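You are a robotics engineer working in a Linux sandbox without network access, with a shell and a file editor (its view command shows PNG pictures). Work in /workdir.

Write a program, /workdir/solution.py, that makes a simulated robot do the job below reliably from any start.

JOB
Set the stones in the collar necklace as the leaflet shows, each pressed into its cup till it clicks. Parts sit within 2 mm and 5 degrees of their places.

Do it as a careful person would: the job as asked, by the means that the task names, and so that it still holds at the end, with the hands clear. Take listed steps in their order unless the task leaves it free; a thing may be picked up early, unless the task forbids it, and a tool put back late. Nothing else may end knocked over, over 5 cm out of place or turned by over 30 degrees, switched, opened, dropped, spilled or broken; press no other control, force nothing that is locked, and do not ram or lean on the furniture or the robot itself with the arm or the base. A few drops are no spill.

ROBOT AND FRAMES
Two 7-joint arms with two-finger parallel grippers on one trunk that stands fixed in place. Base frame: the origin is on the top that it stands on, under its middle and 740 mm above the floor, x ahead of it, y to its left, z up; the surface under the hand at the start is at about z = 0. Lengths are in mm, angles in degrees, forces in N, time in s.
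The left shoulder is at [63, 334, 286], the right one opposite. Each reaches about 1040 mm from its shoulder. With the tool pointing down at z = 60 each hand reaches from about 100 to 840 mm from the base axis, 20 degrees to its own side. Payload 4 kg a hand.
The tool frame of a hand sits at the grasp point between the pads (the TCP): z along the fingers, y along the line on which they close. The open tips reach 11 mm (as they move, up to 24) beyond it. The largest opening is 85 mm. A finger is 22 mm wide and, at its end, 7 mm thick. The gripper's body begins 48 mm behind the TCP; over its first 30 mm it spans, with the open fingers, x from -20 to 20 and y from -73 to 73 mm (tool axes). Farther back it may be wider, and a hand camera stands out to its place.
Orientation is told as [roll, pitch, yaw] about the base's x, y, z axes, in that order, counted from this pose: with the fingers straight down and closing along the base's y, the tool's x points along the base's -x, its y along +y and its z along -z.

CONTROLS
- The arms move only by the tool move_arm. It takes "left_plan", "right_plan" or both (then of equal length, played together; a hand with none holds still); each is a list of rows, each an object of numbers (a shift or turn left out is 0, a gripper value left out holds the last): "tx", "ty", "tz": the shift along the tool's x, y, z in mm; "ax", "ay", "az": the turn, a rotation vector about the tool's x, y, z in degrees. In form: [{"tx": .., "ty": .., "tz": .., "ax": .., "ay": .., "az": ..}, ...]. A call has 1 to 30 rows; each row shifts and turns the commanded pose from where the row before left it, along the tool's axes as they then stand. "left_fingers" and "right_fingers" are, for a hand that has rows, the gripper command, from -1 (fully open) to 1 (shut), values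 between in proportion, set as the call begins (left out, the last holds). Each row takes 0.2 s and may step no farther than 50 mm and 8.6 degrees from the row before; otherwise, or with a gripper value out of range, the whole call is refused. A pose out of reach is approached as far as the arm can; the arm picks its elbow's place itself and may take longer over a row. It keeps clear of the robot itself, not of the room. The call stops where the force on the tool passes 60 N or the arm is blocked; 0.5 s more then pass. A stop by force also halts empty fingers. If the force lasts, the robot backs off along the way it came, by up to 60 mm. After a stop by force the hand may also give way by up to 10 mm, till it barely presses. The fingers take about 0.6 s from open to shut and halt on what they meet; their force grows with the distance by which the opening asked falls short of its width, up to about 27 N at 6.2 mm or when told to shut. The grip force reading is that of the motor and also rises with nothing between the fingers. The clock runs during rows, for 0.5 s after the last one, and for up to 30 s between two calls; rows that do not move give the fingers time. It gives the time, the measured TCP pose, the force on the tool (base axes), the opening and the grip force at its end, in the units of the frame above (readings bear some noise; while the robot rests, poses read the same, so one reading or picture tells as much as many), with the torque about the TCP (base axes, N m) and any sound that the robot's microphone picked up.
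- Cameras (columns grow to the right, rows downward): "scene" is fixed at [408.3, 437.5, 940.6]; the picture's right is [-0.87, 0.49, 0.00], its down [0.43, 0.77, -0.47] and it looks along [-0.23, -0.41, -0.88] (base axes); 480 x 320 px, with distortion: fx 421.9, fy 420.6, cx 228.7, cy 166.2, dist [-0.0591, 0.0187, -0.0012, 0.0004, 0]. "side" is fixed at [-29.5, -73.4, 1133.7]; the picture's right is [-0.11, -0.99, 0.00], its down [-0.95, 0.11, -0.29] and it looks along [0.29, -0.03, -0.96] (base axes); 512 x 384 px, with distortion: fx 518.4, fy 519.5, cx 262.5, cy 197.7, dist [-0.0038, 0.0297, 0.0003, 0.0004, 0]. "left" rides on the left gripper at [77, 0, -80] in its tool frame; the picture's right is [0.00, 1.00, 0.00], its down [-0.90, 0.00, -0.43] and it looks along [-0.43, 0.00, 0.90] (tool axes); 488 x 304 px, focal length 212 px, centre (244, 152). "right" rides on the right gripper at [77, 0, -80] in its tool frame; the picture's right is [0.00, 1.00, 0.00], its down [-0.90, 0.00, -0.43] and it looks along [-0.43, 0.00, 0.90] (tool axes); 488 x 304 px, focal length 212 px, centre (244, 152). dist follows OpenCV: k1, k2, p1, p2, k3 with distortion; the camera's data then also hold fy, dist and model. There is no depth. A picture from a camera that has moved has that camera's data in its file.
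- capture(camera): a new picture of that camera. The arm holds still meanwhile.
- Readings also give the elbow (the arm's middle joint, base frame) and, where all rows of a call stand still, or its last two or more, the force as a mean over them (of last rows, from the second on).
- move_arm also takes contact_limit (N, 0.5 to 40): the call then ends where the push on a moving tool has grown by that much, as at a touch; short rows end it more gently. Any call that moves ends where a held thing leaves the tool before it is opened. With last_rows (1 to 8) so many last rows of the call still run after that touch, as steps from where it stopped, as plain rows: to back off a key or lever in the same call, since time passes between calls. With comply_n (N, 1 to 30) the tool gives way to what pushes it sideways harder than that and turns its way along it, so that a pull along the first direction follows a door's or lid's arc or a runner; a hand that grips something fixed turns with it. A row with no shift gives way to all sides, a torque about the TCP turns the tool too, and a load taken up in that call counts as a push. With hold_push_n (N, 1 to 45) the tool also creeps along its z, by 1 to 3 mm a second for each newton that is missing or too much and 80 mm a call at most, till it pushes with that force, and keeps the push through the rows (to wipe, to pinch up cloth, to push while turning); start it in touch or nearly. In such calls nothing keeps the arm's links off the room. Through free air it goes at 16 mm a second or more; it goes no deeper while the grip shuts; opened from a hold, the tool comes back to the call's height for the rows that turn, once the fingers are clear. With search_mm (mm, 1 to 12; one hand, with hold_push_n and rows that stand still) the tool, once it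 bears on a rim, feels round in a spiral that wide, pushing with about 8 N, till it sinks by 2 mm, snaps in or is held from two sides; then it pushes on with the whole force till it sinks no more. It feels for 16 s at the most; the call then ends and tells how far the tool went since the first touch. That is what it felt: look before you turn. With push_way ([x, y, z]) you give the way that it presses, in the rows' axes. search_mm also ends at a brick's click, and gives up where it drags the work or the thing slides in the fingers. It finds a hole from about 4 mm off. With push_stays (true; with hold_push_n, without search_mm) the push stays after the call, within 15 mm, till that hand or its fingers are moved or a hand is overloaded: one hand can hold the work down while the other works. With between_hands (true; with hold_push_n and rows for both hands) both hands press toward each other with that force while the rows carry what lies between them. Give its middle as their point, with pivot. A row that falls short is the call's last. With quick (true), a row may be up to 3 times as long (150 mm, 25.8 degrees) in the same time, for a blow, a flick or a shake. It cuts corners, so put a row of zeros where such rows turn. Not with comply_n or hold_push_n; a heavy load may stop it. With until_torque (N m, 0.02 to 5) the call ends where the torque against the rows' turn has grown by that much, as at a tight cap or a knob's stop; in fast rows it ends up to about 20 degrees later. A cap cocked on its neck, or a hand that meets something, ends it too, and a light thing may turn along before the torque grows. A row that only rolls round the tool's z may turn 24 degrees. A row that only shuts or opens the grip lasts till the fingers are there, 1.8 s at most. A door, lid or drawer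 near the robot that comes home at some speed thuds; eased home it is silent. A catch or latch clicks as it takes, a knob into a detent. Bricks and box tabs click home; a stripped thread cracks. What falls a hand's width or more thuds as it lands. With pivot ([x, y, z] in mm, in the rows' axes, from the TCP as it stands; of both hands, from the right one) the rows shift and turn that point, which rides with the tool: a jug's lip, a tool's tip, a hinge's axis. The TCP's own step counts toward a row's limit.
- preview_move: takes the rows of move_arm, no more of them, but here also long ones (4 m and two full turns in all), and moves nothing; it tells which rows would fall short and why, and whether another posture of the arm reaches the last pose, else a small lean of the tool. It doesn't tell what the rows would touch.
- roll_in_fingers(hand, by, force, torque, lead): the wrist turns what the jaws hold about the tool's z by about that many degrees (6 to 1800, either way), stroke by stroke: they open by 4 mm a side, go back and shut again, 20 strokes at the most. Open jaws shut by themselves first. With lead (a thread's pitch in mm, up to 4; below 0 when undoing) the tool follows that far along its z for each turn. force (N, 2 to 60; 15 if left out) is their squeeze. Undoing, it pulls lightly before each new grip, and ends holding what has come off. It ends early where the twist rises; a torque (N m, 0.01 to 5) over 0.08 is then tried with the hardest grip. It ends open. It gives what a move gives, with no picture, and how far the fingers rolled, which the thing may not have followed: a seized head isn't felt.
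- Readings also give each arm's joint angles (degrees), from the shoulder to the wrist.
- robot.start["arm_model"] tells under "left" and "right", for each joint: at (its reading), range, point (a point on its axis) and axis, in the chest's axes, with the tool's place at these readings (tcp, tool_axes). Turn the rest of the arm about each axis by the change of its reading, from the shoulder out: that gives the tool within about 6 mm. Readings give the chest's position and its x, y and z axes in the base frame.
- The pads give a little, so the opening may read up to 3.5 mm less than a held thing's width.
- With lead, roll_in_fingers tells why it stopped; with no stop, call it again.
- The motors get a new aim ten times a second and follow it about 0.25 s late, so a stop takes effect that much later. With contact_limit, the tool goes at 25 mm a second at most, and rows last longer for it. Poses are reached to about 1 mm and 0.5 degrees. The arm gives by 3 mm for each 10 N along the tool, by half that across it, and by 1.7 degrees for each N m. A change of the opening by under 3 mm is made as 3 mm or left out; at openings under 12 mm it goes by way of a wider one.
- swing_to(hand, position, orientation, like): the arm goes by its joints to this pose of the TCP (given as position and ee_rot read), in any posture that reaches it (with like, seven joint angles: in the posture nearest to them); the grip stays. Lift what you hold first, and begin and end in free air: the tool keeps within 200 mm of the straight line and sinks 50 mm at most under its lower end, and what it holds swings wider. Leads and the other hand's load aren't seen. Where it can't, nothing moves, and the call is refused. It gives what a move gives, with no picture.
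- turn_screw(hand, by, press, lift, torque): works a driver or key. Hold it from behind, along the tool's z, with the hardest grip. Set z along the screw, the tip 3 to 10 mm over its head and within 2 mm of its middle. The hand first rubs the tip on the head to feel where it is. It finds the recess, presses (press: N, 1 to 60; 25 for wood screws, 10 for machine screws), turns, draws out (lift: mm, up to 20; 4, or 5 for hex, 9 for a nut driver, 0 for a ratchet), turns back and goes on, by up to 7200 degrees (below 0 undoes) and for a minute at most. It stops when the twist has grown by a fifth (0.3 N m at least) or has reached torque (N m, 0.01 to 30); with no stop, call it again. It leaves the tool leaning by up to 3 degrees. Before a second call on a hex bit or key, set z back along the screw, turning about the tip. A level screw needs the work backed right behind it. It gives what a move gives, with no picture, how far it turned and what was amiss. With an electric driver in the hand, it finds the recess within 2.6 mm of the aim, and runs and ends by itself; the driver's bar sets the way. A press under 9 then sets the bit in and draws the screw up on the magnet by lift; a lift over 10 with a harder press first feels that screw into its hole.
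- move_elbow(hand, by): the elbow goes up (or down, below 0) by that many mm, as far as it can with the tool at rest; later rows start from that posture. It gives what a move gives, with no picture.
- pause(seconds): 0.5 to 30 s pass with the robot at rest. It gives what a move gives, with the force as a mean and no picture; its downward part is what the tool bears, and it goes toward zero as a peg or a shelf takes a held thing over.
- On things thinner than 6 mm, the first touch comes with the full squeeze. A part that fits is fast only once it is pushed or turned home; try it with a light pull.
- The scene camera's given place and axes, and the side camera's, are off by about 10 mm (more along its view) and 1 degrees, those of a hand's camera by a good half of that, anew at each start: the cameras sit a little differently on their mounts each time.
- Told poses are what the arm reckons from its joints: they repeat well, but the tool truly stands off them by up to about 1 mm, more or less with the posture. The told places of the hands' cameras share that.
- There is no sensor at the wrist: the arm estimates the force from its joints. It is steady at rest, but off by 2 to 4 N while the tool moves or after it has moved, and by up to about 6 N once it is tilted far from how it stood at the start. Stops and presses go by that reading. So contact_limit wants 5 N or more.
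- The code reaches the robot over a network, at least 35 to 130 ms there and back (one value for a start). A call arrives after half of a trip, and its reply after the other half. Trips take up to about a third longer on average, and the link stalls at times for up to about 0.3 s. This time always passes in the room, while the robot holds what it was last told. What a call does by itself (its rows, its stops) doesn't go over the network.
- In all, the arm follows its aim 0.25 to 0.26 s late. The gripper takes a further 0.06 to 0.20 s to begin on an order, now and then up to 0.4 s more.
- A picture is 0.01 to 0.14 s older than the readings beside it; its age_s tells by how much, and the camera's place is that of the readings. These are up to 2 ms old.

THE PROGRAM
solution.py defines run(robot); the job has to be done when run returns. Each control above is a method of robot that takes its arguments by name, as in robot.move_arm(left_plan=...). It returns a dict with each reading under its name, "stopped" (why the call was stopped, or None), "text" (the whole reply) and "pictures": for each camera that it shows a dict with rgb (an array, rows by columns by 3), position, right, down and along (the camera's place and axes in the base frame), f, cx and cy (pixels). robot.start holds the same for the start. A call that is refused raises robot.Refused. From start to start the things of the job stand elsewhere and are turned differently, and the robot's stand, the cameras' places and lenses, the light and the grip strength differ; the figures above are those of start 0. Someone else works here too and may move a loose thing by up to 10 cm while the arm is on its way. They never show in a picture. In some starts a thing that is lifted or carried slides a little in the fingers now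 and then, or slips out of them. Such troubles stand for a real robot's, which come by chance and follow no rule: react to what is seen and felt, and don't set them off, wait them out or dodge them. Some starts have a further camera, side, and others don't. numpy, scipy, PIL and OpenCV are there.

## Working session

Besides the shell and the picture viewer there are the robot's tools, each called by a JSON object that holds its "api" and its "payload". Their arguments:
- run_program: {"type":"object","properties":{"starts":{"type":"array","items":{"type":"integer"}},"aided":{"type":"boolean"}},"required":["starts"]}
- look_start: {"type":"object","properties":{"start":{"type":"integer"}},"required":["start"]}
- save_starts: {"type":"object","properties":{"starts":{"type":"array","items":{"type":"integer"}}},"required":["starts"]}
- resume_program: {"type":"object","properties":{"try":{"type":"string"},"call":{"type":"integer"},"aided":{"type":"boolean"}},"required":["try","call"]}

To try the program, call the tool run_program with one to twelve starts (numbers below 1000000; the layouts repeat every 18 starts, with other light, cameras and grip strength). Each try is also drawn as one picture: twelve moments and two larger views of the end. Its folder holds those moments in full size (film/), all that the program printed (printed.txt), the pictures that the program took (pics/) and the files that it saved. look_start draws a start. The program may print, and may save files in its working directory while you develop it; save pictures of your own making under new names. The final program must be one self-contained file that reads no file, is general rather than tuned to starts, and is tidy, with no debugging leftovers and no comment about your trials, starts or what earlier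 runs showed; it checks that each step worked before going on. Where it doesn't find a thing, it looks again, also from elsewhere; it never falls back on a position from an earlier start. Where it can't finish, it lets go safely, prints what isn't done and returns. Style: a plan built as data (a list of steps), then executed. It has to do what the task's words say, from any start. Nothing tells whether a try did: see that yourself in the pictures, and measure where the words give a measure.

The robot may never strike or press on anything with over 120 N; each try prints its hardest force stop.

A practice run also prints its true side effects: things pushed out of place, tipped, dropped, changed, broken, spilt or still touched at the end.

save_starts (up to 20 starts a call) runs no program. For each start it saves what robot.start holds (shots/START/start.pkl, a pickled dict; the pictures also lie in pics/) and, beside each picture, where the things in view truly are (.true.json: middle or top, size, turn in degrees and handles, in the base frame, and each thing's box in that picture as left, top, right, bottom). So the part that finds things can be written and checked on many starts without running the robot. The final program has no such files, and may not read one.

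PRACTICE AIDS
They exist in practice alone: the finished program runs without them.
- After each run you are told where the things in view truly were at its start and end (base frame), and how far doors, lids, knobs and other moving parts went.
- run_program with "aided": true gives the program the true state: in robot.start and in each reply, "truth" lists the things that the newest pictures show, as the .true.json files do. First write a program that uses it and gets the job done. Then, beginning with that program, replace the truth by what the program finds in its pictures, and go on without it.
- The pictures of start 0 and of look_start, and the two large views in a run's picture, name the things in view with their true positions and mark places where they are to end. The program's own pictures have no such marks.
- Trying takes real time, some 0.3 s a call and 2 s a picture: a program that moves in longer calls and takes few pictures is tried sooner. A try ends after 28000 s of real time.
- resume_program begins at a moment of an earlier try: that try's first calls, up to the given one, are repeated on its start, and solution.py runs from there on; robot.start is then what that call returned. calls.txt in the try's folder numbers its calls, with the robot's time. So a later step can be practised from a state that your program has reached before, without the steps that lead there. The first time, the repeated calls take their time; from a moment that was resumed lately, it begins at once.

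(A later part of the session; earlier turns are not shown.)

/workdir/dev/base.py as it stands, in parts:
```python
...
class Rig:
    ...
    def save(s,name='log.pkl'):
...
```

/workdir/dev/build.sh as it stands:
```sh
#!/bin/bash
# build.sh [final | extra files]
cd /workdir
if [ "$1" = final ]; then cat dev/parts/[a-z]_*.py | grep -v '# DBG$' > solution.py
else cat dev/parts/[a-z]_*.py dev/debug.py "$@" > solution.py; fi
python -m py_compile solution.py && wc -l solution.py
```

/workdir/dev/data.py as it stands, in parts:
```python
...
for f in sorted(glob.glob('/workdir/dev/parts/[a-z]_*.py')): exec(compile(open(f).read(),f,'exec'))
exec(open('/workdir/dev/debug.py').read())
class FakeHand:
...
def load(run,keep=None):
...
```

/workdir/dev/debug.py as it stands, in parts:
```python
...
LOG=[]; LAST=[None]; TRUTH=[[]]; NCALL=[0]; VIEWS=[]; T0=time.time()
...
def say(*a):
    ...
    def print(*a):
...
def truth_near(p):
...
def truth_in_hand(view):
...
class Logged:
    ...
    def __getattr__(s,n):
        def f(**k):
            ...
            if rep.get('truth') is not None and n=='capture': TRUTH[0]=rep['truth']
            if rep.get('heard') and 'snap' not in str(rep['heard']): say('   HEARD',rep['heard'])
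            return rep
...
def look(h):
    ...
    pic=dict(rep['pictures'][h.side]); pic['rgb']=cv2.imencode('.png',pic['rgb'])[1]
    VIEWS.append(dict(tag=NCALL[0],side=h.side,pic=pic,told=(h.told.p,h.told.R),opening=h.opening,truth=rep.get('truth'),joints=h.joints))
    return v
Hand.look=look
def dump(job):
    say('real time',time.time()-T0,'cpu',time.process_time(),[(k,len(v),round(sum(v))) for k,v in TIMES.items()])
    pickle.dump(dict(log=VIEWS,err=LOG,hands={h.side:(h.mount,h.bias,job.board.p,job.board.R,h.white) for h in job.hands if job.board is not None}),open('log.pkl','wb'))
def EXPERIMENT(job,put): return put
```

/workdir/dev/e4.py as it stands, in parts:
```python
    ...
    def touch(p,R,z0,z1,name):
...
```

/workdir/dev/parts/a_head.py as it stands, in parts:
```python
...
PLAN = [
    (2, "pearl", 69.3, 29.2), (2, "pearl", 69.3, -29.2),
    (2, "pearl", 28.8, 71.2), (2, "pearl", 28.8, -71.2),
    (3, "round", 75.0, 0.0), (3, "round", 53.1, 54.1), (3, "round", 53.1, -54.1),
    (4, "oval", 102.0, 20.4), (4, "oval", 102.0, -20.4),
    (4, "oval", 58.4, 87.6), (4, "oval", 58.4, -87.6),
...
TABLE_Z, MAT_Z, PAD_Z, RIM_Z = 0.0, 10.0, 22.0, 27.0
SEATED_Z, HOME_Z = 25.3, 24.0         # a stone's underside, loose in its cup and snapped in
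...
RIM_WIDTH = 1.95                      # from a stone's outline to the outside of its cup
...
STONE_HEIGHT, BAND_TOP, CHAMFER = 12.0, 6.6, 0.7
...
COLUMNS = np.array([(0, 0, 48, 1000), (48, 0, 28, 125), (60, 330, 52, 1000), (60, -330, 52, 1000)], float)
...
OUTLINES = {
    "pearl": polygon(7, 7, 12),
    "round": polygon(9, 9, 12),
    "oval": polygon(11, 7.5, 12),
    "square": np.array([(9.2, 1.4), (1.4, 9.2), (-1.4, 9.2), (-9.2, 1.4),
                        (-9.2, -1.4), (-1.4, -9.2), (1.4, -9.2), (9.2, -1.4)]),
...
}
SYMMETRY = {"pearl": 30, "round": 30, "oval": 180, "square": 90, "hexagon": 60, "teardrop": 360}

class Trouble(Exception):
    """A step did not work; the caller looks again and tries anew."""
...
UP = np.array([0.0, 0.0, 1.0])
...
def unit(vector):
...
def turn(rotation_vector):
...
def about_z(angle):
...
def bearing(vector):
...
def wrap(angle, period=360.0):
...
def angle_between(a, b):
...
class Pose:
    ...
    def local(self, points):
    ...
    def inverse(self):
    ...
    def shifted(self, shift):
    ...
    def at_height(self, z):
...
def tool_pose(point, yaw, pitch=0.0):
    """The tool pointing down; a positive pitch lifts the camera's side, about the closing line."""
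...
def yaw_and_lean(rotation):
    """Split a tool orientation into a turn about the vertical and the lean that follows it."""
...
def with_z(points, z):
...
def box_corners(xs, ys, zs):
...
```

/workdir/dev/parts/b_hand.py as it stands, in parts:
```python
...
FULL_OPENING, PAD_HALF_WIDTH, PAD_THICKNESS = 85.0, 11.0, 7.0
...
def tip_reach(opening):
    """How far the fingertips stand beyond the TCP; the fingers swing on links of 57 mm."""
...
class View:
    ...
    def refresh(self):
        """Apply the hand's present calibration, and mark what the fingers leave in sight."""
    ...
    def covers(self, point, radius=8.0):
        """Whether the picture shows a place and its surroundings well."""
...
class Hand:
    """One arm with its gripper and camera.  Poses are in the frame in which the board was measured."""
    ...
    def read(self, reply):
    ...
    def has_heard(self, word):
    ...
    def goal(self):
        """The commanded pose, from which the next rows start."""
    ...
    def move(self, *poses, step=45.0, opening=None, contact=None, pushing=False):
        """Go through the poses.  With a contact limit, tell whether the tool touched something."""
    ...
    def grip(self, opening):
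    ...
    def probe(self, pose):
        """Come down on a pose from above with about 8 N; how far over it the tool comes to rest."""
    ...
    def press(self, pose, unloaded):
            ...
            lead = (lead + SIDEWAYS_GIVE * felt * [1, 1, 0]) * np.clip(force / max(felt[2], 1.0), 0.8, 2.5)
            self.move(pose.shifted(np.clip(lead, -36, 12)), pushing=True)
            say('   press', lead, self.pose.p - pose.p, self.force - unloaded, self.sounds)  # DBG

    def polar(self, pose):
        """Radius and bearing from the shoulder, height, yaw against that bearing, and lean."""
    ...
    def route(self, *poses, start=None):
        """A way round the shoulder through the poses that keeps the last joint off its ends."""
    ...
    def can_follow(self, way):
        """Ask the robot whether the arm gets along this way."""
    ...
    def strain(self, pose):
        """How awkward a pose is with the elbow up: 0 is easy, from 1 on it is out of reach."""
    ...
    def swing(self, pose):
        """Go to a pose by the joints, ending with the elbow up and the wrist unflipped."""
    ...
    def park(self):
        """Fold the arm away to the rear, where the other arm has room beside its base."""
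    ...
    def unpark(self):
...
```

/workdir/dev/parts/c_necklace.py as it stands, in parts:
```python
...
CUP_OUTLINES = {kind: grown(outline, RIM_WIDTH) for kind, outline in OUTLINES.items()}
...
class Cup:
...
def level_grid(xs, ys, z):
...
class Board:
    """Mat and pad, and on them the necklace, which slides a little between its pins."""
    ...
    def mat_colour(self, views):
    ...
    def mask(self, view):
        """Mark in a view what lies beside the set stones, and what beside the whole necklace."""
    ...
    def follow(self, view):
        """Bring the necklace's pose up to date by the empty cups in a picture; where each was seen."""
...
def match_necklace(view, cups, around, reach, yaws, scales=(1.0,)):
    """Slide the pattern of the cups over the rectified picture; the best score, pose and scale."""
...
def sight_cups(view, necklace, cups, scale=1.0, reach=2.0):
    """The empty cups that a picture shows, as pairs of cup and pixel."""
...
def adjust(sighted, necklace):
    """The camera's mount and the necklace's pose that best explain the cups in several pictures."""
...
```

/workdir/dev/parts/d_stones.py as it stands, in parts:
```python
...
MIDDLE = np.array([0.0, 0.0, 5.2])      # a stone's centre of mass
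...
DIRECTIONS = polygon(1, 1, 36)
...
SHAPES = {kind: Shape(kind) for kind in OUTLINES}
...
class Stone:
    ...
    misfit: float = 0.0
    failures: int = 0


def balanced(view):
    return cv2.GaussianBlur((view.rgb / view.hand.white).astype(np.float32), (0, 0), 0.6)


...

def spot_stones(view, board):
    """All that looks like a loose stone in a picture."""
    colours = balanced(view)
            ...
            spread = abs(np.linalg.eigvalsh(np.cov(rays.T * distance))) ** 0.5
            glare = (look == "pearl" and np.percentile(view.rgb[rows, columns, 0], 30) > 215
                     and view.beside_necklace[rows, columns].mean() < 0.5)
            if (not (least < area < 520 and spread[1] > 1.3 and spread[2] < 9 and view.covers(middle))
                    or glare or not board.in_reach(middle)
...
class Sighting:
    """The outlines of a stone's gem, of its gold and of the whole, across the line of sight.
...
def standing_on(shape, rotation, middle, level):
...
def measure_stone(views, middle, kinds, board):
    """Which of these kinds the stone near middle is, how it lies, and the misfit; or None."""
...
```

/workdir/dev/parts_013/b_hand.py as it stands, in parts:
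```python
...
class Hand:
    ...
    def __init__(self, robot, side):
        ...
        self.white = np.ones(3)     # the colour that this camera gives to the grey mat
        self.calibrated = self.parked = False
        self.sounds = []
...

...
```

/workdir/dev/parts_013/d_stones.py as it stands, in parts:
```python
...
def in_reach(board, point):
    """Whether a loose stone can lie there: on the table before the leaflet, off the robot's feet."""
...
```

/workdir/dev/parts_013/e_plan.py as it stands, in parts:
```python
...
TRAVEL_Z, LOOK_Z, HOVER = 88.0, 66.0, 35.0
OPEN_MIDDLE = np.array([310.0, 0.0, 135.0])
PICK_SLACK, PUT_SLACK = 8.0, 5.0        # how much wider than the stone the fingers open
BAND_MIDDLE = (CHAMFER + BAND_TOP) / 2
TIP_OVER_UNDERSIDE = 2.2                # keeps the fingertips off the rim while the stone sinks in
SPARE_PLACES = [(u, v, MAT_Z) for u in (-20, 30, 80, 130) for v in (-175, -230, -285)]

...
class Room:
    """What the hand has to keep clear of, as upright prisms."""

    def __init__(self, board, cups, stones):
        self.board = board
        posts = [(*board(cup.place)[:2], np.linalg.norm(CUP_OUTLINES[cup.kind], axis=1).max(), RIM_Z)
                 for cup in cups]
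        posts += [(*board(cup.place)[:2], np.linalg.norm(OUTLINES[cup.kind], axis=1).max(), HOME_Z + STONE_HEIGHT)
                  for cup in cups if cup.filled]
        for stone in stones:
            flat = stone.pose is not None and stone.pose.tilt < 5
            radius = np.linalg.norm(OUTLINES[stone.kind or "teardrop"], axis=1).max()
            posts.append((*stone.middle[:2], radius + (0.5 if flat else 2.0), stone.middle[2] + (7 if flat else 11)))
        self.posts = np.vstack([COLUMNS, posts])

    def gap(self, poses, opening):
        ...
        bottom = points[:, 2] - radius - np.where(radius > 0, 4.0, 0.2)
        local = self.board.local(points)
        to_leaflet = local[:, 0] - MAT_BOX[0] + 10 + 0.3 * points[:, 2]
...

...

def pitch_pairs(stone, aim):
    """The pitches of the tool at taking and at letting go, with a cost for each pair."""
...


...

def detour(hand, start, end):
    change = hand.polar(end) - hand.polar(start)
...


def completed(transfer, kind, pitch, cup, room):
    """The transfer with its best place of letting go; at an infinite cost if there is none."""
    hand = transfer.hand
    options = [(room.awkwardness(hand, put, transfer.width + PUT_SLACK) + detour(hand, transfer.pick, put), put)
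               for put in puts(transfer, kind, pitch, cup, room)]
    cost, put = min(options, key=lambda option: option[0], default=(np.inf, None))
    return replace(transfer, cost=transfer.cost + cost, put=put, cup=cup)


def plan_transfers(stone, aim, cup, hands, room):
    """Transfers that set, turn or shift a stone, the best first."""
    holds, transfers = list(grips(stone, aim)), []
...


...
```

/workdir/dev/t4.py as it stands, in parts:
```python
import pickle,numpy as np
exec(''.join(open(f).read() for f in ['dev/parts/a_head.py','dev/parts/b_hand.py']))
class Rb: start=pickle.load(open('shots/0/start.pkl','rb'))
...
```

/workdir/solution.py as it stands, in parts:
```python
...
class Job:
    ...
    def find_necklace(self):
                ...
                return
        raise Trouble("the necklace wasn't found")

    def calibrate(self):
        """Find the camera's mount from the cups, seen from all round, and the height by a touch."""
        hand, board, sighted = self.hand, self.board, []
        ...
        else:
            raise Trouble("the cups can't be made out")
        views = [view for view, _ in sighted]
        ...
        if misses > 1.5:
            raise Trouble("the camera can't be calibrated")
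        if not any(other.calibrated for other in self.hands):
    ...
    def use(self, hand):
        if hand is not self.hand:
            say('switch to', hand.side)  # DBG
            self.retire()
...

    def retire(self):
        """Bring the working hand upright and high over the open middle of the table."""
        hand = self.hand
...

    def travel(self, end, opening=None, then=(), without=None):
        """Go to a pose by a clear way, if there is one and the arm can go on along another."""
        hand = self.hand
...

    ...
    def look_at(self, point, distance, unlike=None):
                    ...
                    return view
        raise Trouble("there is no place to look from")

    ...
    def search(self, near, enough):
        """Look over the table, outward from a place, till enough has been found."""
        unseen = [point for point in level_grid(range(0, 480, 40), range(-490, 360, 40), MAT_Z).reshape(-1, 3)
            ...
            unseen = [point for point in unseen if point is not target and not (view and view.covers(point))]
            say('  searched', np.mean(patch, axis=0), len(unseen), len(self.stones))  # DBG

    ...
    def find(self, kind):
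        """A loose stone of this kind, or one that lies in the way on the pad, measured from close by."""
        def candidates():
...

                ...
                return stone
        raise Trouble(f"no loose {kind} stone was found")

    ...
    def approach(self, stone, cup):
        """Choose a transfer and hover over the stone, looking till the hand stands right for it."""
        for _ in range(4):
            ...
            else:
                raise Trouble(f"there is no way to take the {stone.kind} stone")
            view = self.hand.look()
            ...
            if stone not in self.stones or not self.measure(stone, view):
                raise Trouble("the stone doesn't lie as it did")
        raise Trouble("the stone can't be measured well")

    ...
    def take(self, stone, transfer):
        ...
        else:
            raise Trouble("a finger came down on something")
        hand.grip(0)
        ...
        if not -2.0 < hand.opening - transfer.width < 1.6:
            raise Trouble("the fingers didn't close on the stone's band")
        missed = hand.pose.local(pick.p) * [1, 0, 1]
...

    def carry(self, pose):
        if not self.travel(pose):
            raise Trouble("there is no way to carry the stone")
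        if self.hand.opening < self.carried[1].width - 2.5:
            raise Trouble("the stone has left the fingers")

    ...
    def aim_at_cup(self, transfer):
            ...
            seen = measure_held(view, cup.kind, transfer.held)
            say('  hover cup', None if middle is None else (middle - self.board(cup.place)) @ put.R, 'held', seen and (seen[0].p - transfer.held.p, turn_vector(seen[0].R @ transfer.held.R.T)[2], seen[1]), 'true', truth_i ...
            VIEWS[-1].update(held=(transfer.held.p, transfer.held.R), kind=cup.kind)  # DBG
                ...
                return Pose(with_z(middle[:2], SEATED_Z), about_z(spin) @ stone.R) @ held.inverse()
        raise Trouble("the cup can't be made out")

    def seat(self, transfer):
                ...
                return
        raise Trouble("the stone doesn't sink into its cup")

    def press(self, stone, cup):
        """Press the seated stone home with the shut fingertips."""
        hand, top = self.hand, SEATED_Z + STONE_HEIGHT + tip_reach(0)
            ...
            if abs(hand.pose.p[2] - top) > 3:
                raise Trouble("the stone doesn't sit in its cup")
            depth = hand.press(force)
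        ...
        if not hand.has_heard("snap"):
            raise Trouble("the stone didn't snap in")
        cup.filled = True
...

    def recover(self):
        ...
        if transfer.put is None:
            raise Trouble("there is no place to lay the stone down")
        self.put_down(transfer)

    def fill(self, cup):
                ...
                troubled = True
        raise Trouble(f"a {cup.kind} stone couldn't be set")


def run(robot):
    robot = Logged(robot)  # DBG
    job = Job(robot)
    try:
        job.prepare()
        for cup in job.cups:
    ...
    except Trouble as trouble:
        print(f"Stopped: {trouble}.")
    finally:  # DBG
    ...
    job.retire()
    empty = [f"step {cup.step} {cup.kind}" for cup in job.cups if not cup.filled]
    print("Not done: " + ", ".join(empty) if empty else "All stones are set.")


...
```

```bash
cd /workdir/dev; python - <<'E'
def sub(f,a,b,n=1):
    s=open(f).read(); assert s.count(a)>=1,(f,a); 
    if n==1: assert s.count(a)==1,(f,a,s.count(a))
    open(f,'w').write(s.replace(a,b))
f='parts/d_stones.py'
sub(f,'''def spot_stones(view, board):
    """All that looks like a loose stone in a picture."""''','''def spot_stones(view, board, pearls_on_necklace):
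    """All that looks like a loose stone in a picture.  Glare on an empty cup looks like a pearl."""''')
sub(f,'''            glare = (look == "pearl" and np.percentile(view.rgb[rows, columns, 0], 30) > 215
                     and view.beside_necklace[rows, columns].mean() < 0.5)
''','''            glare = look == "pearl" and not pearls_on_necklace and view.beside_necklace[rows, columns].mean() < 0.5
''')
sub(f,'''    failures: int = 0
''','''    failures: int = 0

    @property
    def on_pad(self):
        return self.middle[2] > PAD_Z
''')
f='parts/e_plan.py'
sub(f,'''    def __init__(self, board, cups, stones):
        self.board = board
        posts = [(*board(cup.place)[:2], np.linalg.norm(CUP_OUTLINES[cup.kind], axis=1).max(), RIM_Z)
                 for cup in cups]
        posts += [(*board(cup.place)[:2], np.linalg.norm(OUTLINES[cup.kind], axis=1).max(), HOME_Z + STONE_HEIGHT)
                  for cup in cups if cup.filled]
        for stone in stones:
            flat = stone.pose is not None and stone.pose.tilt < 5
            radius = np.linalg.norm(OUTLINES[stone.kind or "teardrop"], axis=1).max()
            posts.append((*stone.middle[:2], radius + (0.5 if flat else 2.0), stone.middle[2] + (7 if flat else 11)))
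        self.posts = np.vstack([COLUMNS, posts])
''','''    def __init__(self, board, stones, wanted=None):
        self.board, posts = board, []
        for cup in board.cups:
            x, y, _ = board.necklace(cup.place)
            posts.append((x, y, RADII[cup.kind] + RIM_WIDTH + 0.2, RIM_Z))
            if cup.filled:
                posts.append((x, y, RADII[cup.kind], HOME_Z + STONE_HEIGHT))
        for stone in stones:
            if stone is not wanted:
                x, y, z = stone.middle
                flat = stone.pose is not None and stone.pose.tilt < 5
                radius = RADII[stone.kind or "teardrop"]
                posts.append((x, y, radius + 0.5, z + 7) if flat else (x, y, radius + 2, z + 11))
            elif stone.on_pad:
                wires = board.necklace(with_z(board.wires, RIM_Z))
                posts += [(x, y, 2.5, z) for x, y, z in wires[np.linalg.norm(wires - stone.middle, axis=1) < 40]]
        self.posts = np.vstack([COLUMNS, posts])
''')
sub(f,"local = self.board.local(points)","local = self.board.frame.local(points)")
sub(f,'''TIP_OVER_UNDERSIDE = 2.2                # keeps the fingertips off the rim while the stone sinks in
''','''TIP_CLEARANCE = {"set": 2.3, "turn": 0.3, "shift": 0.9, "rescue": 0.9}     # over the stone's lowest point
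''')
s=open(f).read()
a=s.index('def pitch_pairs('); b=s.index('def detour(')
s=s[:a]+'''def any_lines(stone):
    """Level lines through the stone in all directions, for where it can't be taken by two faces."""
    point = np.array([0.0, 0.0, BAND_MIDDLE])
    for direction in with_z(DIRECTIONS, 0) @ stone.pose.R:
        across = (SHAPES[stone.kind].corners - point) @ direction
        yield point + direction * (across.max() + across.min()) / 2, direction, float(np.ptp(across))


def pitch_pairs(stone, aim):
    """The pitches of the tool at taking and at letting go, with a cost for each pair."""
    tilt = stone.pose.tilt
    if aim != "turn":
        pitches = {"set": range(-30, 31, 10), "shift": range(-30, 51, 10), "rescue": (-20, 0, 20)}[aim]
        return [(pitch, pitch, (pitch / 25) ** 2) for pitch in pitches]
    turns = [(tilt - 90, 0.0)] if tilt > 130 else [(tilt - left, left / 25) for left in (0, 15, 28) if left < tilt]
    pairs = [(low, low + by, cost + (low / 35) ** 2 + ((low + by) / 70) ** 2)
             for by, cost in turns for low in range(-35, 1, 5) if low + by <= 72]
    return pairs + [(high, low, cost) for low, high, cost in pairs]


def grips(stone, aim):
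    """Ways to hold the stone, as (cost, width, stone in the tool's frame, pitch at letting go)."""
    shape, pose = SHAPES[stone.kind], stone.pose
    lines = list(any_lines(stone) if aim == "rescue" else grip_lines(stone))
    narrowest = min(width for _, _, width in lines)
    patch = box_corners((-1.5, 0, 1.5), (0,), np.linspace(-2.7, 2.7, 10))
    floors = [pose(shape.corners)[:, 2].min() + 0.9]
    if aim == "rescue" and stone.on_pad and floors[0] < RIM_Z:
        floors.append(RIM_Z + 0.4)
    for (point, direction, width), (first, last, cost) in itertools.product(lines, pitch_pairs(stone, aim)):
        closing = unit((pose.R @ direction) * [1, 1, 0])
        turned = turn(closing * (last - first)) @ pose.R
        if aim == "turn" and angle_between(turned[:, 2], UP) > pose.tilt - abs(last - first) + 2:
            continue
        height = ((point - shape.corners) @ turned[2]).max()
        rotation = tool_pose(point, bearing(closing) - 90, first).R.T @ pose.R
        touching = patch @ np.array([np.cross(direction, UP), direction, UP]) @ rotation.T
        if aim == "turn":       # a stone that is left on its side should lie low
            cost += 0.5 * (height - 7) * (pose.tilt > 130)
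        else:
            cost += 0.4 * (width - narrowest)
        for floor, offset in itertools.product(floors, (0, 2, -2, 3.5, -3.5, 5, -5, 7.5, -7.5)):
            rooms = pose(point)[2] - floor, height - TIP_CLEARANCE[aim]
            depth = min(5.0, *((room - PAD_HALF_WIDTH * abs(np.sin(pitch)) - offset * np.sin(pitch)) / np.cos(pitch)
                               for room, pitch in zip(rooms, np.radians([first, last]))))
            covered = np.mean((touching[:, 2] < depth) & (abs(touching[:, 0] + offset) < PAD_HALF_WIDTH))
            if covered >= (0.15 if aim == "rescue" else 0.5):
                held = Pose(np.array([offset, 0, tip_reach(width) - depth]) - rotation @ point, rotation)
                yield cost + 5 * (1 - covered) + 0.06 * abs(offset), width, held, last


def puts(transfer, kind, pitch, cup, room):
    """The tool's poses at which it could let go: over the cup, or over a spare place on the mat."""
    if cup is not None:
        for spin in range(0, 360, SYMMETRY[kind]):
            yield room.board.necklace @ Pose(with_z(cup.place[:2], SEATED_Z), about_z(spin)) @ transfer.held.inverse()
        return
    for place in room.board.frame(SPARE_PLACES):
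        if (np.linalg.norm(room.posts[:, :2] - place[:2], axis=1) - room.posts[:, 2]).min() > 28:
            for yaw in range(0, 360, 30):
                rotation = tool_pose(place, yaw, pitch).R @ transfer.held.R
                yield standing_on(SHAPES[kind], rotation, place, MAT_Z) @ transfer.held.inverse()


def pressing_pose(point, put):
    """The upright tool with its shut fingertips on a seated stone, turned as it let go of it."""
    return tool_pose(with_z(point[:2], SEATED_Z + STONE_HEIGHT + tip_reach(0)), yaw_and_lean(put.R)[0])


'''+s[b:]
open(f,'w').write(s)
sub(f,'''    hand = transfer.hand
    options = [(room.awkwardness(hand, put, transfer.width + PUT_SLACK) + detour(hand, transfer.pick, put), put)
               for put in puts(transfer, kind, pitch, cup, room)]
    cost, put = min(options, key=lambda option: option[0], default=(np.inf, None))
''','''    hand, options = transfer.hand, [(np.inf, None)]
    for put in puts(transfer, kind, pitch, cup, room):
        if cup is None or hand.strain(pressing_pose(put.p, put)) < 0.85:
            cost = room.awkwardness(hand, put, transfer.width + PUT_SLACK) + detour(hand, transfer.pick, put)
            options.append((cost, put))
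    cost, put = min(options, key=lambda option: option[0])
''')
sub(f,"Transfers that set, turn or shift a stone, the best first.","Transfers that set, turn, shift or rescue a stone, the best first.")
f='parts/a_head.py'
sub(f,'''SYMMETRY = {''','''RADII = {kind: np.linalg.norm(outline, axis=1).max() for kind, outline in OUTLINES.items()}
SYMMETRY = {''')
E
cat > parts/f_job.py <<'E'
# ------------------------------------------------------------------------------------------------
# Doing the job
# ------------------------------------------------------------------------------------------------

CLOSE_LOOK, WIDE_LOOK, LOOK_OPENING = 140.0, 225.0, 50.0
FAIR_FIT = 0.6          # the largest misfit at which it is known how a stone lies
ATTEMPTS = 16
# Where to try for the cup's opening, along and across the fingers' width.
HOPS = [(0, 0, 0), (1.6, 0, 0), (-1.6, 0, 0), (0.8, 1.4, 0), (-0.8, -1.4, 0), (0.8, -1.4, 0), (-0.8, 1.4, 0),
        (3.2, 0, 0), (-3.2, 0, 0)]


class Job:
    def __init__(self, robot):
        self.hands = [Hand(robot, side) for side in ("left", "right")]
        self.hand = self.hands[0]
        self.cups = [Cup(step, kind, np.array([u, v, RIM_Z])) for step, kind, u, v in PLAN]
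        self.board = None
        self.stones = []        # the loose stones that have been seen
        self.carried = None     # the stone in the fingers, with its transfer
        self.mislaid = set()    # the kinds of stone that may have come to lie on the necklace
        self.troubled = False

    def room(self, wanted=None):
        return Room(self.board, self.stones, wanted)

    def empty_cups(self):
        return [cup for cup in self.cups if not cup.filled]

    def all_found(self):
        return len(self.stones) >= len(self.empty_cups())

    # Getting ready

    def prepare(self):
        self.hands[1].park()
        necklace = self.find_necklace()
        for hand in self.hands:
            self.use(hand)
            necklace = self.calibrate(necklace)
        self.search(OPEN_MIDDLE, self.all_found)

    def find_necklace(self):
        hand = self.hand
        for x, y in ((330, -80), (330, 80), (290, -220), (400, -80)):
            hand.move(*hand.route(tool_pose((x, y, 260), 180)), opening=FULL_OPENING)
            score, necklace, _ = match_necklace(hand.look(), self.cups, np.array([x - 70.0, y]), 160,
                                                range(0, 360, 5))
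            if score > 0.55:
                return necklace
        raise Trouble("the necklace wasn't found")

    def calibrate(self, necklace):
        """Find the camera's mount from the cups, seen from all round, and the height by a touch."""
        hand, sighted = self.hand, []
        twists = sorted((60, 130, 200, 280), reverse=bool(hand.polar(hand.goal)[3] > 180))
        for twist, aside in zip(twists + [165, 95, 240], itertools.cycle((55, -55))):
            middle = necklace([95, 0, 0])
            yaw = bearing(middle - hand.shoulder) + twist
            way = hand.route(tool_pose(middle + about_z(yaw) @ [20, aside, 125], yaw))
            if not hand.can_follow(way):
                continue
            hand.move(*way, opening=FULL_OPENING)
            view = hand.look()
            yaws = bearing(necklace.R[:, 0]) + np.arange(-4, 5)
            scales = (1.0,) if sighted else np.arange(0.88, 1.13, 0.02)
            _, seen, scale = match_necklace(view, self.cups, middle, 30, yaws, scales)
            sightings = sight_cups(view, seen, self.cups, scale, 3.0)
            if len(sightings) >= 2:
                sighted.append((view, sightings))
                hand.mount, necklace, _ = adjust(sighted, necklace)
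            if len(sighted) >= 4:
                break
        else:
            raise Trouble("the cups can't be made out")
        views = [view for view, _ in sighted]
        self.feel_height(necklace([20, 0, PAD_Z]))
        for view in views:
            view.refresh()
        sighted = [(view, sight_cups(view, necklace, self.cups) or old) for view, old in sighted]
        hand.mount, necklace, misses = adjust(sighted, necklace)
        say('calibrated', hand.side, hand.mount, hand.bias, necklace.p, bearing(necklace.R[:, 0]), misses)  # DBG
        if misses > 1.5:
            raise Trouble("the camera can't be calibrated")
        self.board = self.board or Board(necklace, self.cups)
        hand.bias += necklace([95, 0, 0]) - self.board.frame([95, 0, 0])
        for view in views:
            view.refresh()
        hand.white = self.board.mat_colour(views)
        for view in views:
            self.note(view)
        return self.board.frame

    def feel_height(self, point):
        hand, z = self.hand, point[2] + tip_reach(0)
        above = tool_pose(with_z(point[:2], TRAVEL_Z), bearing(point - hand.shoulder) + 180)
        hand.move(*hand.route(above), above.at_height(z + 6), opening=0)
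        for _ in range(3):
            if hand.move(above.at_height(z - 4), step=2, contact=5) and abs(hand.pose.p[2] - z) < 2.5:
                hand.bias[2] += hand.pose.p[2] - z
                break
        hand.move(above)

    def use(self, hand):
        if hand is not self.hand:
            say('switch to', hand.side)  # DBG
            self.retire()
            self.hand.park()
            self.hand = hand
        hand.unpark()

    def retire(self):
        """Bring the working hand upright and high over the open middle of the table."""
        hand = self.hand
        twist = np.clip(hand.polar(hand.goal)[3], 80, 280)
        point = np.array([330.0, 30.0 * hand.outward, 220.0])
        pose = tool_pose(point, bearing(point - hand.shoulder) + twist)
        if not self.travel(pose):
            hand.move(hand.goal.at_height(max(hand.goal.p[2], 150)))
            hand.swing(pose)

    def travel(self, end, opening=None, then=(), wanted=None):
        """Go to a pose by a clear way, if there is one and the arm can go on along another."""
        hand = self.hand
        way = self.room(wanted).way(hand, hand.goal, end, opening or hand.opening)
        say('   no way', hand.polar(hand.goal), hand.polar(end)) if way is None else 0  # DBG
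        if way is None or not hand.can_follow([*way, *then]):
            return False
        hand.move(*way, opening=opening)
        return True

    # Finding stones

    def look_at(self, point, distance, unlike=None):
        opening = FULL_OPENING if distance > CLOSE_LOOK else LOOK_OPENING
        for hand in sorted(self.hands, key=lambda hand: hand.parked):
            poses = viewpoints(hand, point, distance, self.room(), unlike)
            if poses:
                self.use(hand)
            for pose in poses[:9:2]:
                if self.travel(pose, opening):
                    view = hand.look()
                    self.note(view)
                    return view
        raise Trouble("there is no place to look from")

    def note(self, view):
        """Bring the necklace's pose and the list of loose stones up to date with a picture."""
        self.board.follow(view)
        self.board.mask(view)
        astray = self.mislaid & {cup.kind for cup in self.empty_cups()}
        seen = spot_stones(view, self.board, "pearl" in astray)
        for stone in list(self.stones):
            match = min(seen, key=lambda other: np.linalg.norm(other.middle - stone.middle), default=None)
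            if match is not None and np.linalg.norm((match.middle - stone.middle)[:2]) < 14:
                seen.remove(match)
                if stone.pose is None:
                    stone.kind, stone.middle = match.kind or stone.kind, match.middle
            elif view.covers(stone.middle, 16) and np.linalg.norm(view.camera.p - stone.middle) < 200:
                self.stones.remove(stone)
        self.stones += seen
        [say('  stray', stone.kind, stone.middle, truth_near(stone.middle)) for stone in seen if stone.on_pad]  # DBG

    def search(self, near, enough):
        """Look over the table, outward from a place, till enough has been found."""
        grid = level_grid(range(0, 480, 40), range(-490, 360, 40), MAT_Z).reshape(-1, 3)
        unseen = [point for point in grid if self.board.in_reach(point)]
        while unseen and not enough():
            target = min(unseen, key=lambda point: np.linalg.norm(point - near))
            patch = [point for point in unseen if np.linalg.norm(point - target) < 100]
            try:
                view = self.look_at(np.mean(patch, axis=0), WIDE_LOOK)
            except Trouble:
                view = None
            unseen = [point for point in unseen if point is not target and not (view and view.covers(point))]
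            say('  searched', np.mean(patch, axis=0), len(unseen), len(self.stones))  # DBG

    def measure(self, stone, view):
        """Fit the stone to this picture and the one before; tell whether that is enough to take it."""
        kinds = [stone.kind]
        if stone.kind in (None, "pearl") and (stone.pose is None or stone.pose.tilt > 100):
            kinds = {cup.kind for cup in self.empty_cups()}
        choices = [stone.views[-1:] + [view]] + [[view]] * bool(stone.views and not stone.on_pad)
        for views in choices:
            result = measure_stone(views, stone.middle, kinds, self.board)
            say('  fit', stone.kind, len(views), result and (result[0], result[1](MIDDLE), result[1].tilt, bearing(result[1].R[:, 0]), result[2]), truth_near(stone.middle))  # DBG
            if result is not None and (result[2] < FAIR_FIT or (stone.on_pad and len(views) > 1)):
                stone.kind, stone.pose, stone.misfit = result
                stone.middle, stone.views = stone.pose(MIDDLE), views
                return len(views) > 1 or (stone.pose.tilt < 1 and stone.misfit < 0.3 and not stone.on_pad)
        stone.pose, stone.views = None, [view]
        return False

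    def examine(self, stone):
        stone.views = []
        for _ in range(4):
            view = self.look_at(stone.middle, CLOSE_LOOK, unlike=stone.views[-1] if stone.views else None)
            if stone not in self.stones:
                return False
            if self.measure(stone, view):
                return True
        self.stones.remove(stone)
        return False

    def find(self, kind):
        """A loose stone of this kind, or one that lies in the way on the pad, measured from close by."""
        def candidates():
            strays = [stone for stone in self.stones if stone.on_pad and stone.failures < 4]
            return strays or [stone for stone in self.stones if stone.kind in (kind, None)]

        for _ in range(len(self.cups)):
            self.search(self.hand.goal.p, candidates)
            if not candidates():
                break
            stone = min(candidates(), key=lambda stone: (stone.kind is None, stone.failures,
                                                         np.linalg.norm(stone.middle - self.hand.goal.p)))
            if self.examine(stone) and stone in candidates():
                return stone
        raise Trouble(f"no loose {kind} stone was found")

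    # Moving stones

    def transfers(self, stone, cup):
        """What can be done with a stone: set it, else turn it gem up, else move it to a better place."""
        aims = ["shift", "rescue"]
        if stone.pose.tilt > 12:
            aims.insert(0, "turn")
        elif stone.pose.tilt < 1 and stone.kind == cup.kind:
            aims.insert(0, "set")
        if stone.misfit >= FAIR_FIT or stone.failures >= 2:
            aims.reverse()
        for aim in aims:
            transfers = plan_transfers(stone, aim, cup if aim == "set" else None, self.hands, self.room(stone))
            say('  plan', aim, [(t.hand.side[0], round(t.cost, 1), round(t.hand.polar(t.pick)[5]), round(t.hand.polar(t.pick)[3])) for t in transfers[:6]], len(transfers))  # DBG
            yield from sorted(transfers, key=lambda transfer: transfer.hand is not transfers[0].hand)

    def approach(self, stone, cup):
        """Choose a transfer and hover over the stone, looking till the hand stands right for it."""
        for _ in range(5):
            for transfer in self.transfers(stone, cup):
                pick, put = transfer.pick, transfer.put
                onward = self.room(stone).way(transfer.hand, pick, put.shifted(HOVER * UP), transfer.width)
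                if onward is None:
                    continue
                if transfer.hand is self.hand and hovers(self.hand, pick):
                    if self.hand.can_follow([pick, *onward, put]):
                        return transfer
                    continue
                self.use(transfer.hand)
                if self.travel(pick.shifted(HOVER * UP), LOOK_OPENING, [pick, *onward, put], wanted=stone):
                    break
            else:
                raise Trouble(f"there is no way to take the {stone.kind} stone")
            view = self.hand.look()
            self.note(view)
            if stone not in self.stones or not self.measure(stone, view):
                raise Trouble("the stone doesn't lie as it did")
        raise Trouble("the stone can't be measured well")

    def take(self, stone, transfer):
        hand, pick = self.hand, transfer.pick
        hand.move(pick.shifted(16 * UP), step=10, opening=transfer.width + PICK_SLACK)
        for _ in range(2):
            if not hand.move(pick, step=3, contact=7) or hand.pose.p[2] < pick.p[2] + 1.0:
                break
        else:
            raise Trouble("a finger came down on something")
        hand.grip(0)
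        say('  took', hand.pose.p - pick.p, 'gap', hand.opening, transfer.width, 'held', transfer.held.p, 'pitch', hand.polar(pick)[5], hand.polar(transfer.put)[5], hand.joints)  # DBG
        self.stones.remove(stone)
        self.carried = stone, transfer
        transfer.held = transfer.held.shifted(hand.pose.local(pick.p) * [1, 0, 1])
        if hand.opening < 6 or (transfer.cup and not -2.0 < hand.opening - transfer.width < 1.6):
            raise Trouble("the fingers didn't close on the stone's band")

    def carry(self, pose):
        if not self.travel(pose):
            raise Trouble("there is no way to carry the stone")
        if self.hand.opening < 6:
            raise Trouble("the stone has left the fingers")

    def let_go(self):
        """Open a little and lift the fingers off the stone; the stone, where it was left."""
        (stone, transfer), hand = self.carried, self.hand
        middle = hand.pose(transfer.held(MIDDLE))
        hand.grip(max(hand.opening, transfer.width) + PUT_SLACK)
        self.carried = None
        self.stones.append(Stone(stone.kind, middle, failures=-1))
        hand.move(hand.goal.shifted(18 * UP), step=6)
        return self.stones[-1]

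    def put_down(self, put):
        self.carry(put.shifted(10 * UP))
        self.hand.move(put.shifted(-0.7 * UP), step=2, pushing=True)
        say('  put', self.hand.pose.p - put.p, self.hand.force, self.hand.joints)  # DBG
        self.let_go()

    def aim_at_cup(self, transfer):
        """Look at the cup from over it; the tool's pose that seats the held stone there."""
        cup, put = transfer.cup, transfer.put
        ahead = unit(put.R[:, 0] * [1, 1, 0])
        for back in (20, 38, 55):
            self.carry(put.shifted(HOVER * UP - (back + max(0, 25 * put.R[2, 0])) * ahead))
            view = self.hand.look()
            middle = self.board.follow(view).get(cup)
            say('  hover cup', None if middle is None else (middle - self.board.frame(cup.place)), 'true', truth_in_hand(view), transfer.held([0, 0, 6]))  # DBG
            VIEWS[-1].update(held=(transfer.held.p, transfer.held.R), kind=cup.kind)  # DBG
            if middle is not None:
                stone = put @ transfer.held
                spin = wrap(bearing(self.board.necklace.R[:, 0]) - bearing(stone.R[:, 0]), SYMMETRY[cup.kind])
                return Pose(with_z(middle[:2], SEATED_Z), about_z(spin) @ stone.R) @ transfer.held.inverse()
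        raise Trouble("the cup can't be made out")

    def seat(self, transfer):
        """Lower the stone into its cup; where it bears on the rim, try again a little aside."""
        hand, heights = self.hand, {}
        put = self.aim_at_cup(transfer)
        put = EXPERIMENT(self, put)  # DBG
        hand.move(put.shifted(18 * UP), put.shifted(6 * UP), step=20)
        say('  above', about_z(yaw_and_lean(put.R)[0]).T @ (hand.pose.p - put.p))  # DBG
        for hop in HOPS + [None]:
            hop = hop or min(heights, key=heights.get)
            heights[hop] = hand.probe(put.shifted(about_z(yaw_and_lean(put.R)[0]) @ hop))
            say('  seat', hop, about_z(yaw_and_lean(put.R)[0]).T @ (hand.pose.p - put.p), hand.force)  # DBG
            if heights[hop] < max(0.7, max(heights.values()) - 1.2):
                hand.move(hand.goal.at_height(hand.pose.p[2]), pushing=True)
                return
            if heights[hop] > 7:
                break
        raise Trouble("the stone doesn't sink into its cup")

    def press(self, stone):
        """Press the seated stone home with the shut fingertips."""
        hand, top = self.hand, pressing_pose(stone.middle, self.hand.goal)
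        hand.move(top.shifted(10 * UP), opening=0)
        unloaded = hand.force
        height = hand.probe(top)
        say('  top', top.local(hand.pose.p) * [1, 1, -1], hand.force, hand.opening)  # DBG
        if not -2.5 < height < 0.8:
            raise Trouble("the stone doesn't sit in its cup")
        hand.press(top, unloaded)
        hand.move(top.shifted(12 * UP), pushing=True)
        if not hand.has_heard("snap"):
            raise Trouble("the stone didn't snap in")

    def free_hand(self):
        """Lift the hand and lay down what it may still hold."""
        hand = self.hand
        hand.move(hand.goal.at_height(max(hand.goal.p[2], TRAVEL_Z)), step=20)
        if self.carried is not None and hand.opening >= 6:
            stone, transfer = self.carried
            pitch = hand.polar(transfer.pick)[5]
            put = completed(replace(transfer, pick=hand.goal), stone.kind, pitch, None, self.room()).put
            if put is None:
                raise Trouble("there is no place to lay the stone down")
            self.put_down(put)
        self.carried = None

    def recover(self):
        """After a trouble, free the hand and look where it was for a stone that has gone astray."""
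        carried, place = self.carried, with_z(self.hand.pose.p[:2], PAD_Z)
        self.free_hand()
        self.troubled = False
        if carried is not None:
            view = self.look_at(place, WIDE_LOOK)
            if not self.all_found():
                self.look_at(place, WIDE_LOOK, unlike=view)
            self.search(place, self.all_found)

    def advance(self, cup):
        """Bring a stone into the cup, or one step nearer to it."""
        stone = self.find(cup.kind)
        stone.failures += 1
        transfer = self.approach(stone, cup)
        self.take(stone, transfer)
        if transfer.cup is None:
            self.put_down(transfer.put)
        else:
            self.seat(transfer)
            self.press(self.let_go())

    def fill(self, cup):
        for hand in self.hands:
            hand.sounds.clear()
        for _ in range(ATTEMPTS):
            try:
                if self.troubled:
                    self.recover()
                self.advance(cup)
            except Trouble as trouble:
                print(f"Step {cup.step}, {cup.kind}: {trouble}; trying again.")
                self.troubled = True
                self.mislaid.add(cup.kind)
            if self.hand.has_heard("snap"):
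                cup.filled, place = True, self.board.necklace(cup.place)
                self.stones = [stone for stone in self.stones if np.linalg.norm((stone.middle - place)[:2]) > 8]
                return
        raise Trouble(f"a {cup.kind} stone couldn't be set")

    def finish(self):
        """Leave nothing in the fingers, and the hand clear of the work."""
        for _ in range(3):
            try:
                self.free_hand()
                if self.board is not None:
                    self.retire()
                return
            except Trouble as trouble:
                print(f"Clearing the hand: {trouble}.")


def run(robot):
    robot = Logged(robot)  # DBG
    job = JOB[0] = Job(robot)  # DBG
    job = JOB[0] or Job(robot)  # FIN
    try:
        job.prepare()
        for cup in job.cups:
            say('CUP', cup.kind, cup.place)  # DBG
            job.fill(cup)
    except Trouble as trouble:
        print(f"Stopped: {trouble}.")
    finally:  # DBG
        dump(job)  # DBG
    job.finish()
    left = [f"step {cup.step} {cup.kind}" for cup in job.empty_cups()]
    print("Not done: " + ", ".join(left) + "." if left else "All stones are set.")
E
python - <<'E'
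f='/workdir/dev/parts/f_job.py'
s=open(f).read()
s=s.replace('''    job = JOB[0] = Job(robot)  # DBG
    job = JOB[0] or Job(robot)  # FIN
''','''    job = Job(robot)
    JOB[0] = job  # DBG
''')
s=s.replace("if stone.misfit >= FAIR_FIT or stone.failures >= 2:","if stone.misfit >= FAIR_FIT or stone.failures > 2:")
open(f,'w').write(s)
f='/workdir/dev/debug.py'
s=open(f).read()
s=s.replace("LOG=[];","JOB=[None]; LOG=[];")
s=s.replace("truth=rep.get('truth'),joints=h.joints))","truth=rep.get('truth'),joints=h.joints))\n    if JOB[0] and JOB[0].board: b=JOB[0].board; VIEWS[-1].update(necklace=(b.necklace.p,b.necklace.R),filled=[c.filled for c in b.cups])")
s=s.replace("job.board.p,job.board.R","job.board.frame.p,job.board.frame.R")
s=s.replace("            if rep.get('heard')","            if rep.get('stopped') and 'as much as' not in rep['stopped']: say('   STOP',rep['stopped'][:90],rep['left_wrist_force'],rep['right_wrist_force'],rep['left_joint angles'],rep['right_joint angles'])\n            if rep.get('heard')")
open(f,'w').write(s)
E
./build.sh; cat p1.py
```

```text
1696 solution.py
from data import *
import json,time
class Rb: start=pickle.load(open('../shots/0/start.pkl','rb'))
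def layout(s):
    T={}
    for f in glob.glob(f'../shots/{s}/pics/*.true.json')+glob.glob(f'../shots/{s+18}/pics/*.true.json'):
        for t in json.load(open(f))['things']:
            if 'stone' in t['name']: T[tuple(t['centre'])]=t
    out=[]
    for c,t in T.items():
        k=t['name'].split()[0]; R=about_z(t['yaw']-90)@turn([0,t['tilt'],0]); c=np.array(c,float)
        p=standing_on(SHAPES[k],R,c,10 if c[2]>13 else 0); out.append(Stone(k,p(MIDDLE),p))
    if s==15 and not any(x.middle[0]<30 for x in out):
        p=Pose(np.array([13,-241,0.]),about_z(10)); out.append(Stone('round',p(MIDDLE),p))
    return out
def feasible(room,t):
    h=t.hand; start=tool_pose([300,0,90],bearing([300,0,0]-h.shoulder)+180)
    W=[room.way(h,a,b,o) for a,b,o in ((start,t.pick.shifted(HOVER*UP),LOOK_OPENING),(t.pick.shifted(HOVER*UP),t.pick,30),(t.pick,t.put.shifted(HOVER*UP),30),(t.put.shifted(HOVER*UP),t.put,30),(t.put.shifted(18*UP),start,50))]
    return ''.join('.' if w else 'X' for w in W)
if __name__=='__main__':
  for s in map(int,sys.argv[1:]):
    job=Job(Rb); job.board=board_pose(351.5 if s in(0,5,12,15) else 401.5,-118,180); job.stones=layout(s)
    for h in job.hands: h.parked=True
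    line=[]
    for cup in job.cups:
        st=[x for x in job.stones if x.kind==cup.kind]
        if not st: continue
        st=st[0]; t0=time.time()
        for aim in (['turn'] if st.pose.tilt>12 else ['set'])+['shift']:
            T=plan_transfers(st,aim,cup if aim=='set' else None,job.hands,job.room(st))
            if T: break
        t=T[0] if T else None
        w=[feasible(job.room(st),t) for t in T[:1]]
        if w!=['.....']: w=[feasible(job.room(st),t) for t in T[:6]]
        vp=[len(viewpoints(h,st.middle,140,job.room())) for h in job.hands]
        if not t or aim!='set' or t.cost>6 or len(w)!=1 or len(T)<4 or sum(vp)<10:
            print(s,st.kind,st.middle.round(),round(st.pose.tilt),aim,len(T),t and (t.hand.side,round(t.cost,1),round(t.hand.polar(t.pick)[5]),round(t.hand.polar(t.put)[5]),fmt(t.held.p),round(t.width,1)),*w,vp)
        line.append(f"{t.hand.side[0]}{round(t.hand.polar(t.pick)[5])}" if t else '--')
        job.stones.remove(st); cup.filled=True
    print(s,' '.join(line))
```

```bash
cd /workdir/dev; sed -i 's/np.clip(lead, -36, 12)/np.clip(lead, [-10, -10, -36], [10, 10, 0])/' parts/b_hand.py
sed -i 's/job.board=board_pose(351.5 if s in(0,5,12,15) else 401.5,-118,180)/job.board=Board(necklace_pose(351.5 if s in(0,5,12,15) else 401.5,-118,180),job.cups)/; s/+\[.shift.\]:/+["shift","rescue"]:/' p1.py
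cat > t3.py <<'E'
from vis import *
import time
def test(r,tags,P,kinds):
    vs=load(r,lambda e:e['tag'] in tags); b=vs[0].board
    for v in vs: b.follow(v); b.mask(v)
    t=time.time(); res=measure_stone(vs,np.array(P,float),kinds,b); print(r,tags,res and (res[0],res[1](MIDDLE),res[1].tilt,res[2]),time.time()-t)
    return [overlay(Sighting(v,np.array(P,float),res[0]),res[0],res[1]) for v in vs]
ims=test('013_start13',(222,264),(419,-82,28),set(OUTLINES))+test('013_start13',(222,307),(419,-82,28),set(OUTLINES))+test('013_start13',(279,264),(419,-82,28),set(OUTLINES))
ims+=test('013_start9',(515,518),(337,-44,31),['round'])
L=[l for l in open('../runs/013_start7/dbg.txt') if 'fit round 2' in l and '31.0]' in l][:3]; print(L)
for r in ('013_start7','013_start6'):
  L=[l for l in open(f'../runs/{r}/dbg.txt') if 'fit round 2' in l and '31.0]' in l][:3]
  for l in L:
    t=int(l.split()[0][1:]); P=eval(re.search(r'T:\w+ (\[.*?\])',l).group(1)); print(l.strip())
    ims+=test(r,(t-3,t),P,['round'])
save('a.png',grid(ims,8,1.2))
E
(python p1.py 0 1 2 8 13 15 > p1a.txt &) ; python t3.py; sleep 45; cat p1a.txt | cut -c1-200
```

```text
013_start13 (222, 264) ('pearl', array([419.42, -83.29,  28.8 ]), 180.0, np.float64(0.19806708151967528)) 0.8530757427215576
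013_start13 (222, 307) ('pearl', array([419.19, -82.26,  28.8 ]), 180.0, np.float64(0.07591461096113054)) 0.8680052757263184
013_start13 (279, 264) ('pearl', array([419.94, -81.19,  27.2 ]), 0.0, np.float64(0.901715428859785)) 0.2015550136566162
013_start9 (515, 518) ('round', array([335.93, -42.63,  27.2 ]), 0.0, np.float64(0.18013461766801825)) 0.0955650806427002
[]
#220   fit round 2 (round [348.3 -172.4 30.5] 0.00 -120.52 0.08) T:roun [349.0, -172.0, 31.0] y-2.0 t0
013_start6 (217, 220) ('round', array([ 348.32, -172.42,   30.5 ]), 0.0, np.float64(0.0689673831127455)) 0.08837676048278809
#247   fit round 2 (round [348.6 -173.1 30.5] 0.00 -121.00 0.05) T:roun [349.0, -173.0, 31.0] y-2.0 t0
013_start6 (244, 247) ('round', array([ 348.6 , -173.14,   30.5 ]), 0.0, np.float64(0.036713892863490465)) 0.09165430068969727
#274   fit round 2 (round [348.5 -172.8 30.5] 0.00 178.99 0.07) T:roun [349.0, -173.0, 31.0] y-1.0 t0
013_start6 (271, 274) ('round', array([ 348.52, -172.79,   30.5 ]), 0.0, np.float64(0.050929843104438675)) 0.0938713550567627
0 round [ 183. -429.   15.] 0 set 8 ('left', np.float64(6.0), 20, 20, '[-8.75 -0.00 27.6]', 17.4) ..... [32, 16]
0 oval [ 237. -377.   15.] 0 set 9 ('left', np.float64(5.4), 10, 10, '[-8.13 -0.00 27.2]', 14.8) ...X. ..... ..... ...X. ...X. ..... [79, 28]
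0 oval [ 237. -429.   15.] 0 set 6 ('right', np.float64(6.1), -10, -10, '[8.13 0.00 27.2]', 14.8) ..... [39, 44]
0 r-10 r0 r0 r-10 l0 l0 l20 r0 l10 r-10 l0 r-10 r0 l0 r0
1 oval [226. 254.   7.] 180 turn 14 ('left', np.float64(6.7), -25, 65, '[-5.04 -0.00 19.4]', 20.5) ..X.X .X... .X... ..X.X ..... .X... [28, 204]
1 r0 r0 r0 r0 l-10 l0 r-20 l-25 r-10 r-10 l20 r0 r0 l0 r0
2 square [179. 122.   7.] 180 turn 6 ('left', np.float64(5.5), -20, 70, '[-6.25 -0.00 18.8]', 15.0) ..X.X ..... ..X.X ..... ..... ..... [106, 226]
2 r0 r0 r0 r0 l0 l-10 r-20 r0 r-10 r-10 l20 l-20 r0 l0 r0
8 pearl [196. 271.   7.] 90 shift 1 ('right', np.float64(3.4), 0, 0, '[11.2 0.00 19.4]', 14.0) .X... [14, 178]
8 round [  88. -247.    5.] 0 set 2 ('left', np.float64(6.1), -20, -20, '[8.75 0.00 27.6]', 17.4) ..... [42, 0]
8 r0 r0 r0 r0 l0 l-20 r-20 r0 r-10 r-10 l20 l0 r0 l0 r0
13 round [ 179. -322.    7.] 180 turn 16 ('left', np.float64(5.8), 60, -30, '[-0.34 -0.00 21.2]', 17.4) ..... [94, 2]
13 r0 r0 r0 r0 l60 l-10 r-20 r0 r-10 r-10 l20 r0 r0 l0 r0
15 pearl [130.  92.   7.] 180 turn 4 ('left', np.float64(5.7), 70, -20, '[-0.07 0.00 22.0]', 13.5) X.X.. ..... ..... ..... [89, 195]
15 pearl [191. 264.   7.] 90 turn 4 ('right', np.float64(5.5), -15, 47, '[-8.53 0.00 23.3]', 14.0) ..... [14, 183]
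15 round [ 183. -429.   15.] 0 set 8 ('left', np.float64(6.0), 20, 20, '[-8.75 -0.00 27.6]', 17.4) ..... [32, 16]
15 oval [ 237. -377.   15.] 0 set 9 ('left', np.float64(5.4), 10, 10, '[-8.13 -0.00 27.2]', 14.8) ...X. ..... ..... ...X. ...X. ..... [79, 28]
15 oval [ 237. -429.   15.] 0 set 6 ('right', np.float64(6.1), -10, -10, '[8.13 0.00 27.2]', 14.8) ..... [39, 44]
15 l70 r0 r-15 r0 l-10 l-10 l20 r0 l10 r-10 l0 l0 r0 l0 r0
```

View /workdir/dev/a.png

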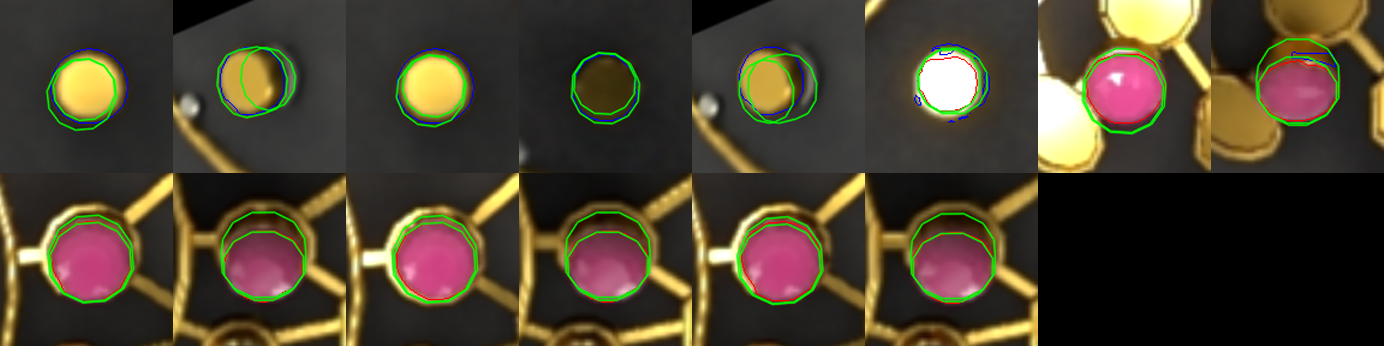

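```bash
cd /workdir; dev/build.sh
```

```text
1696 solution.py
```

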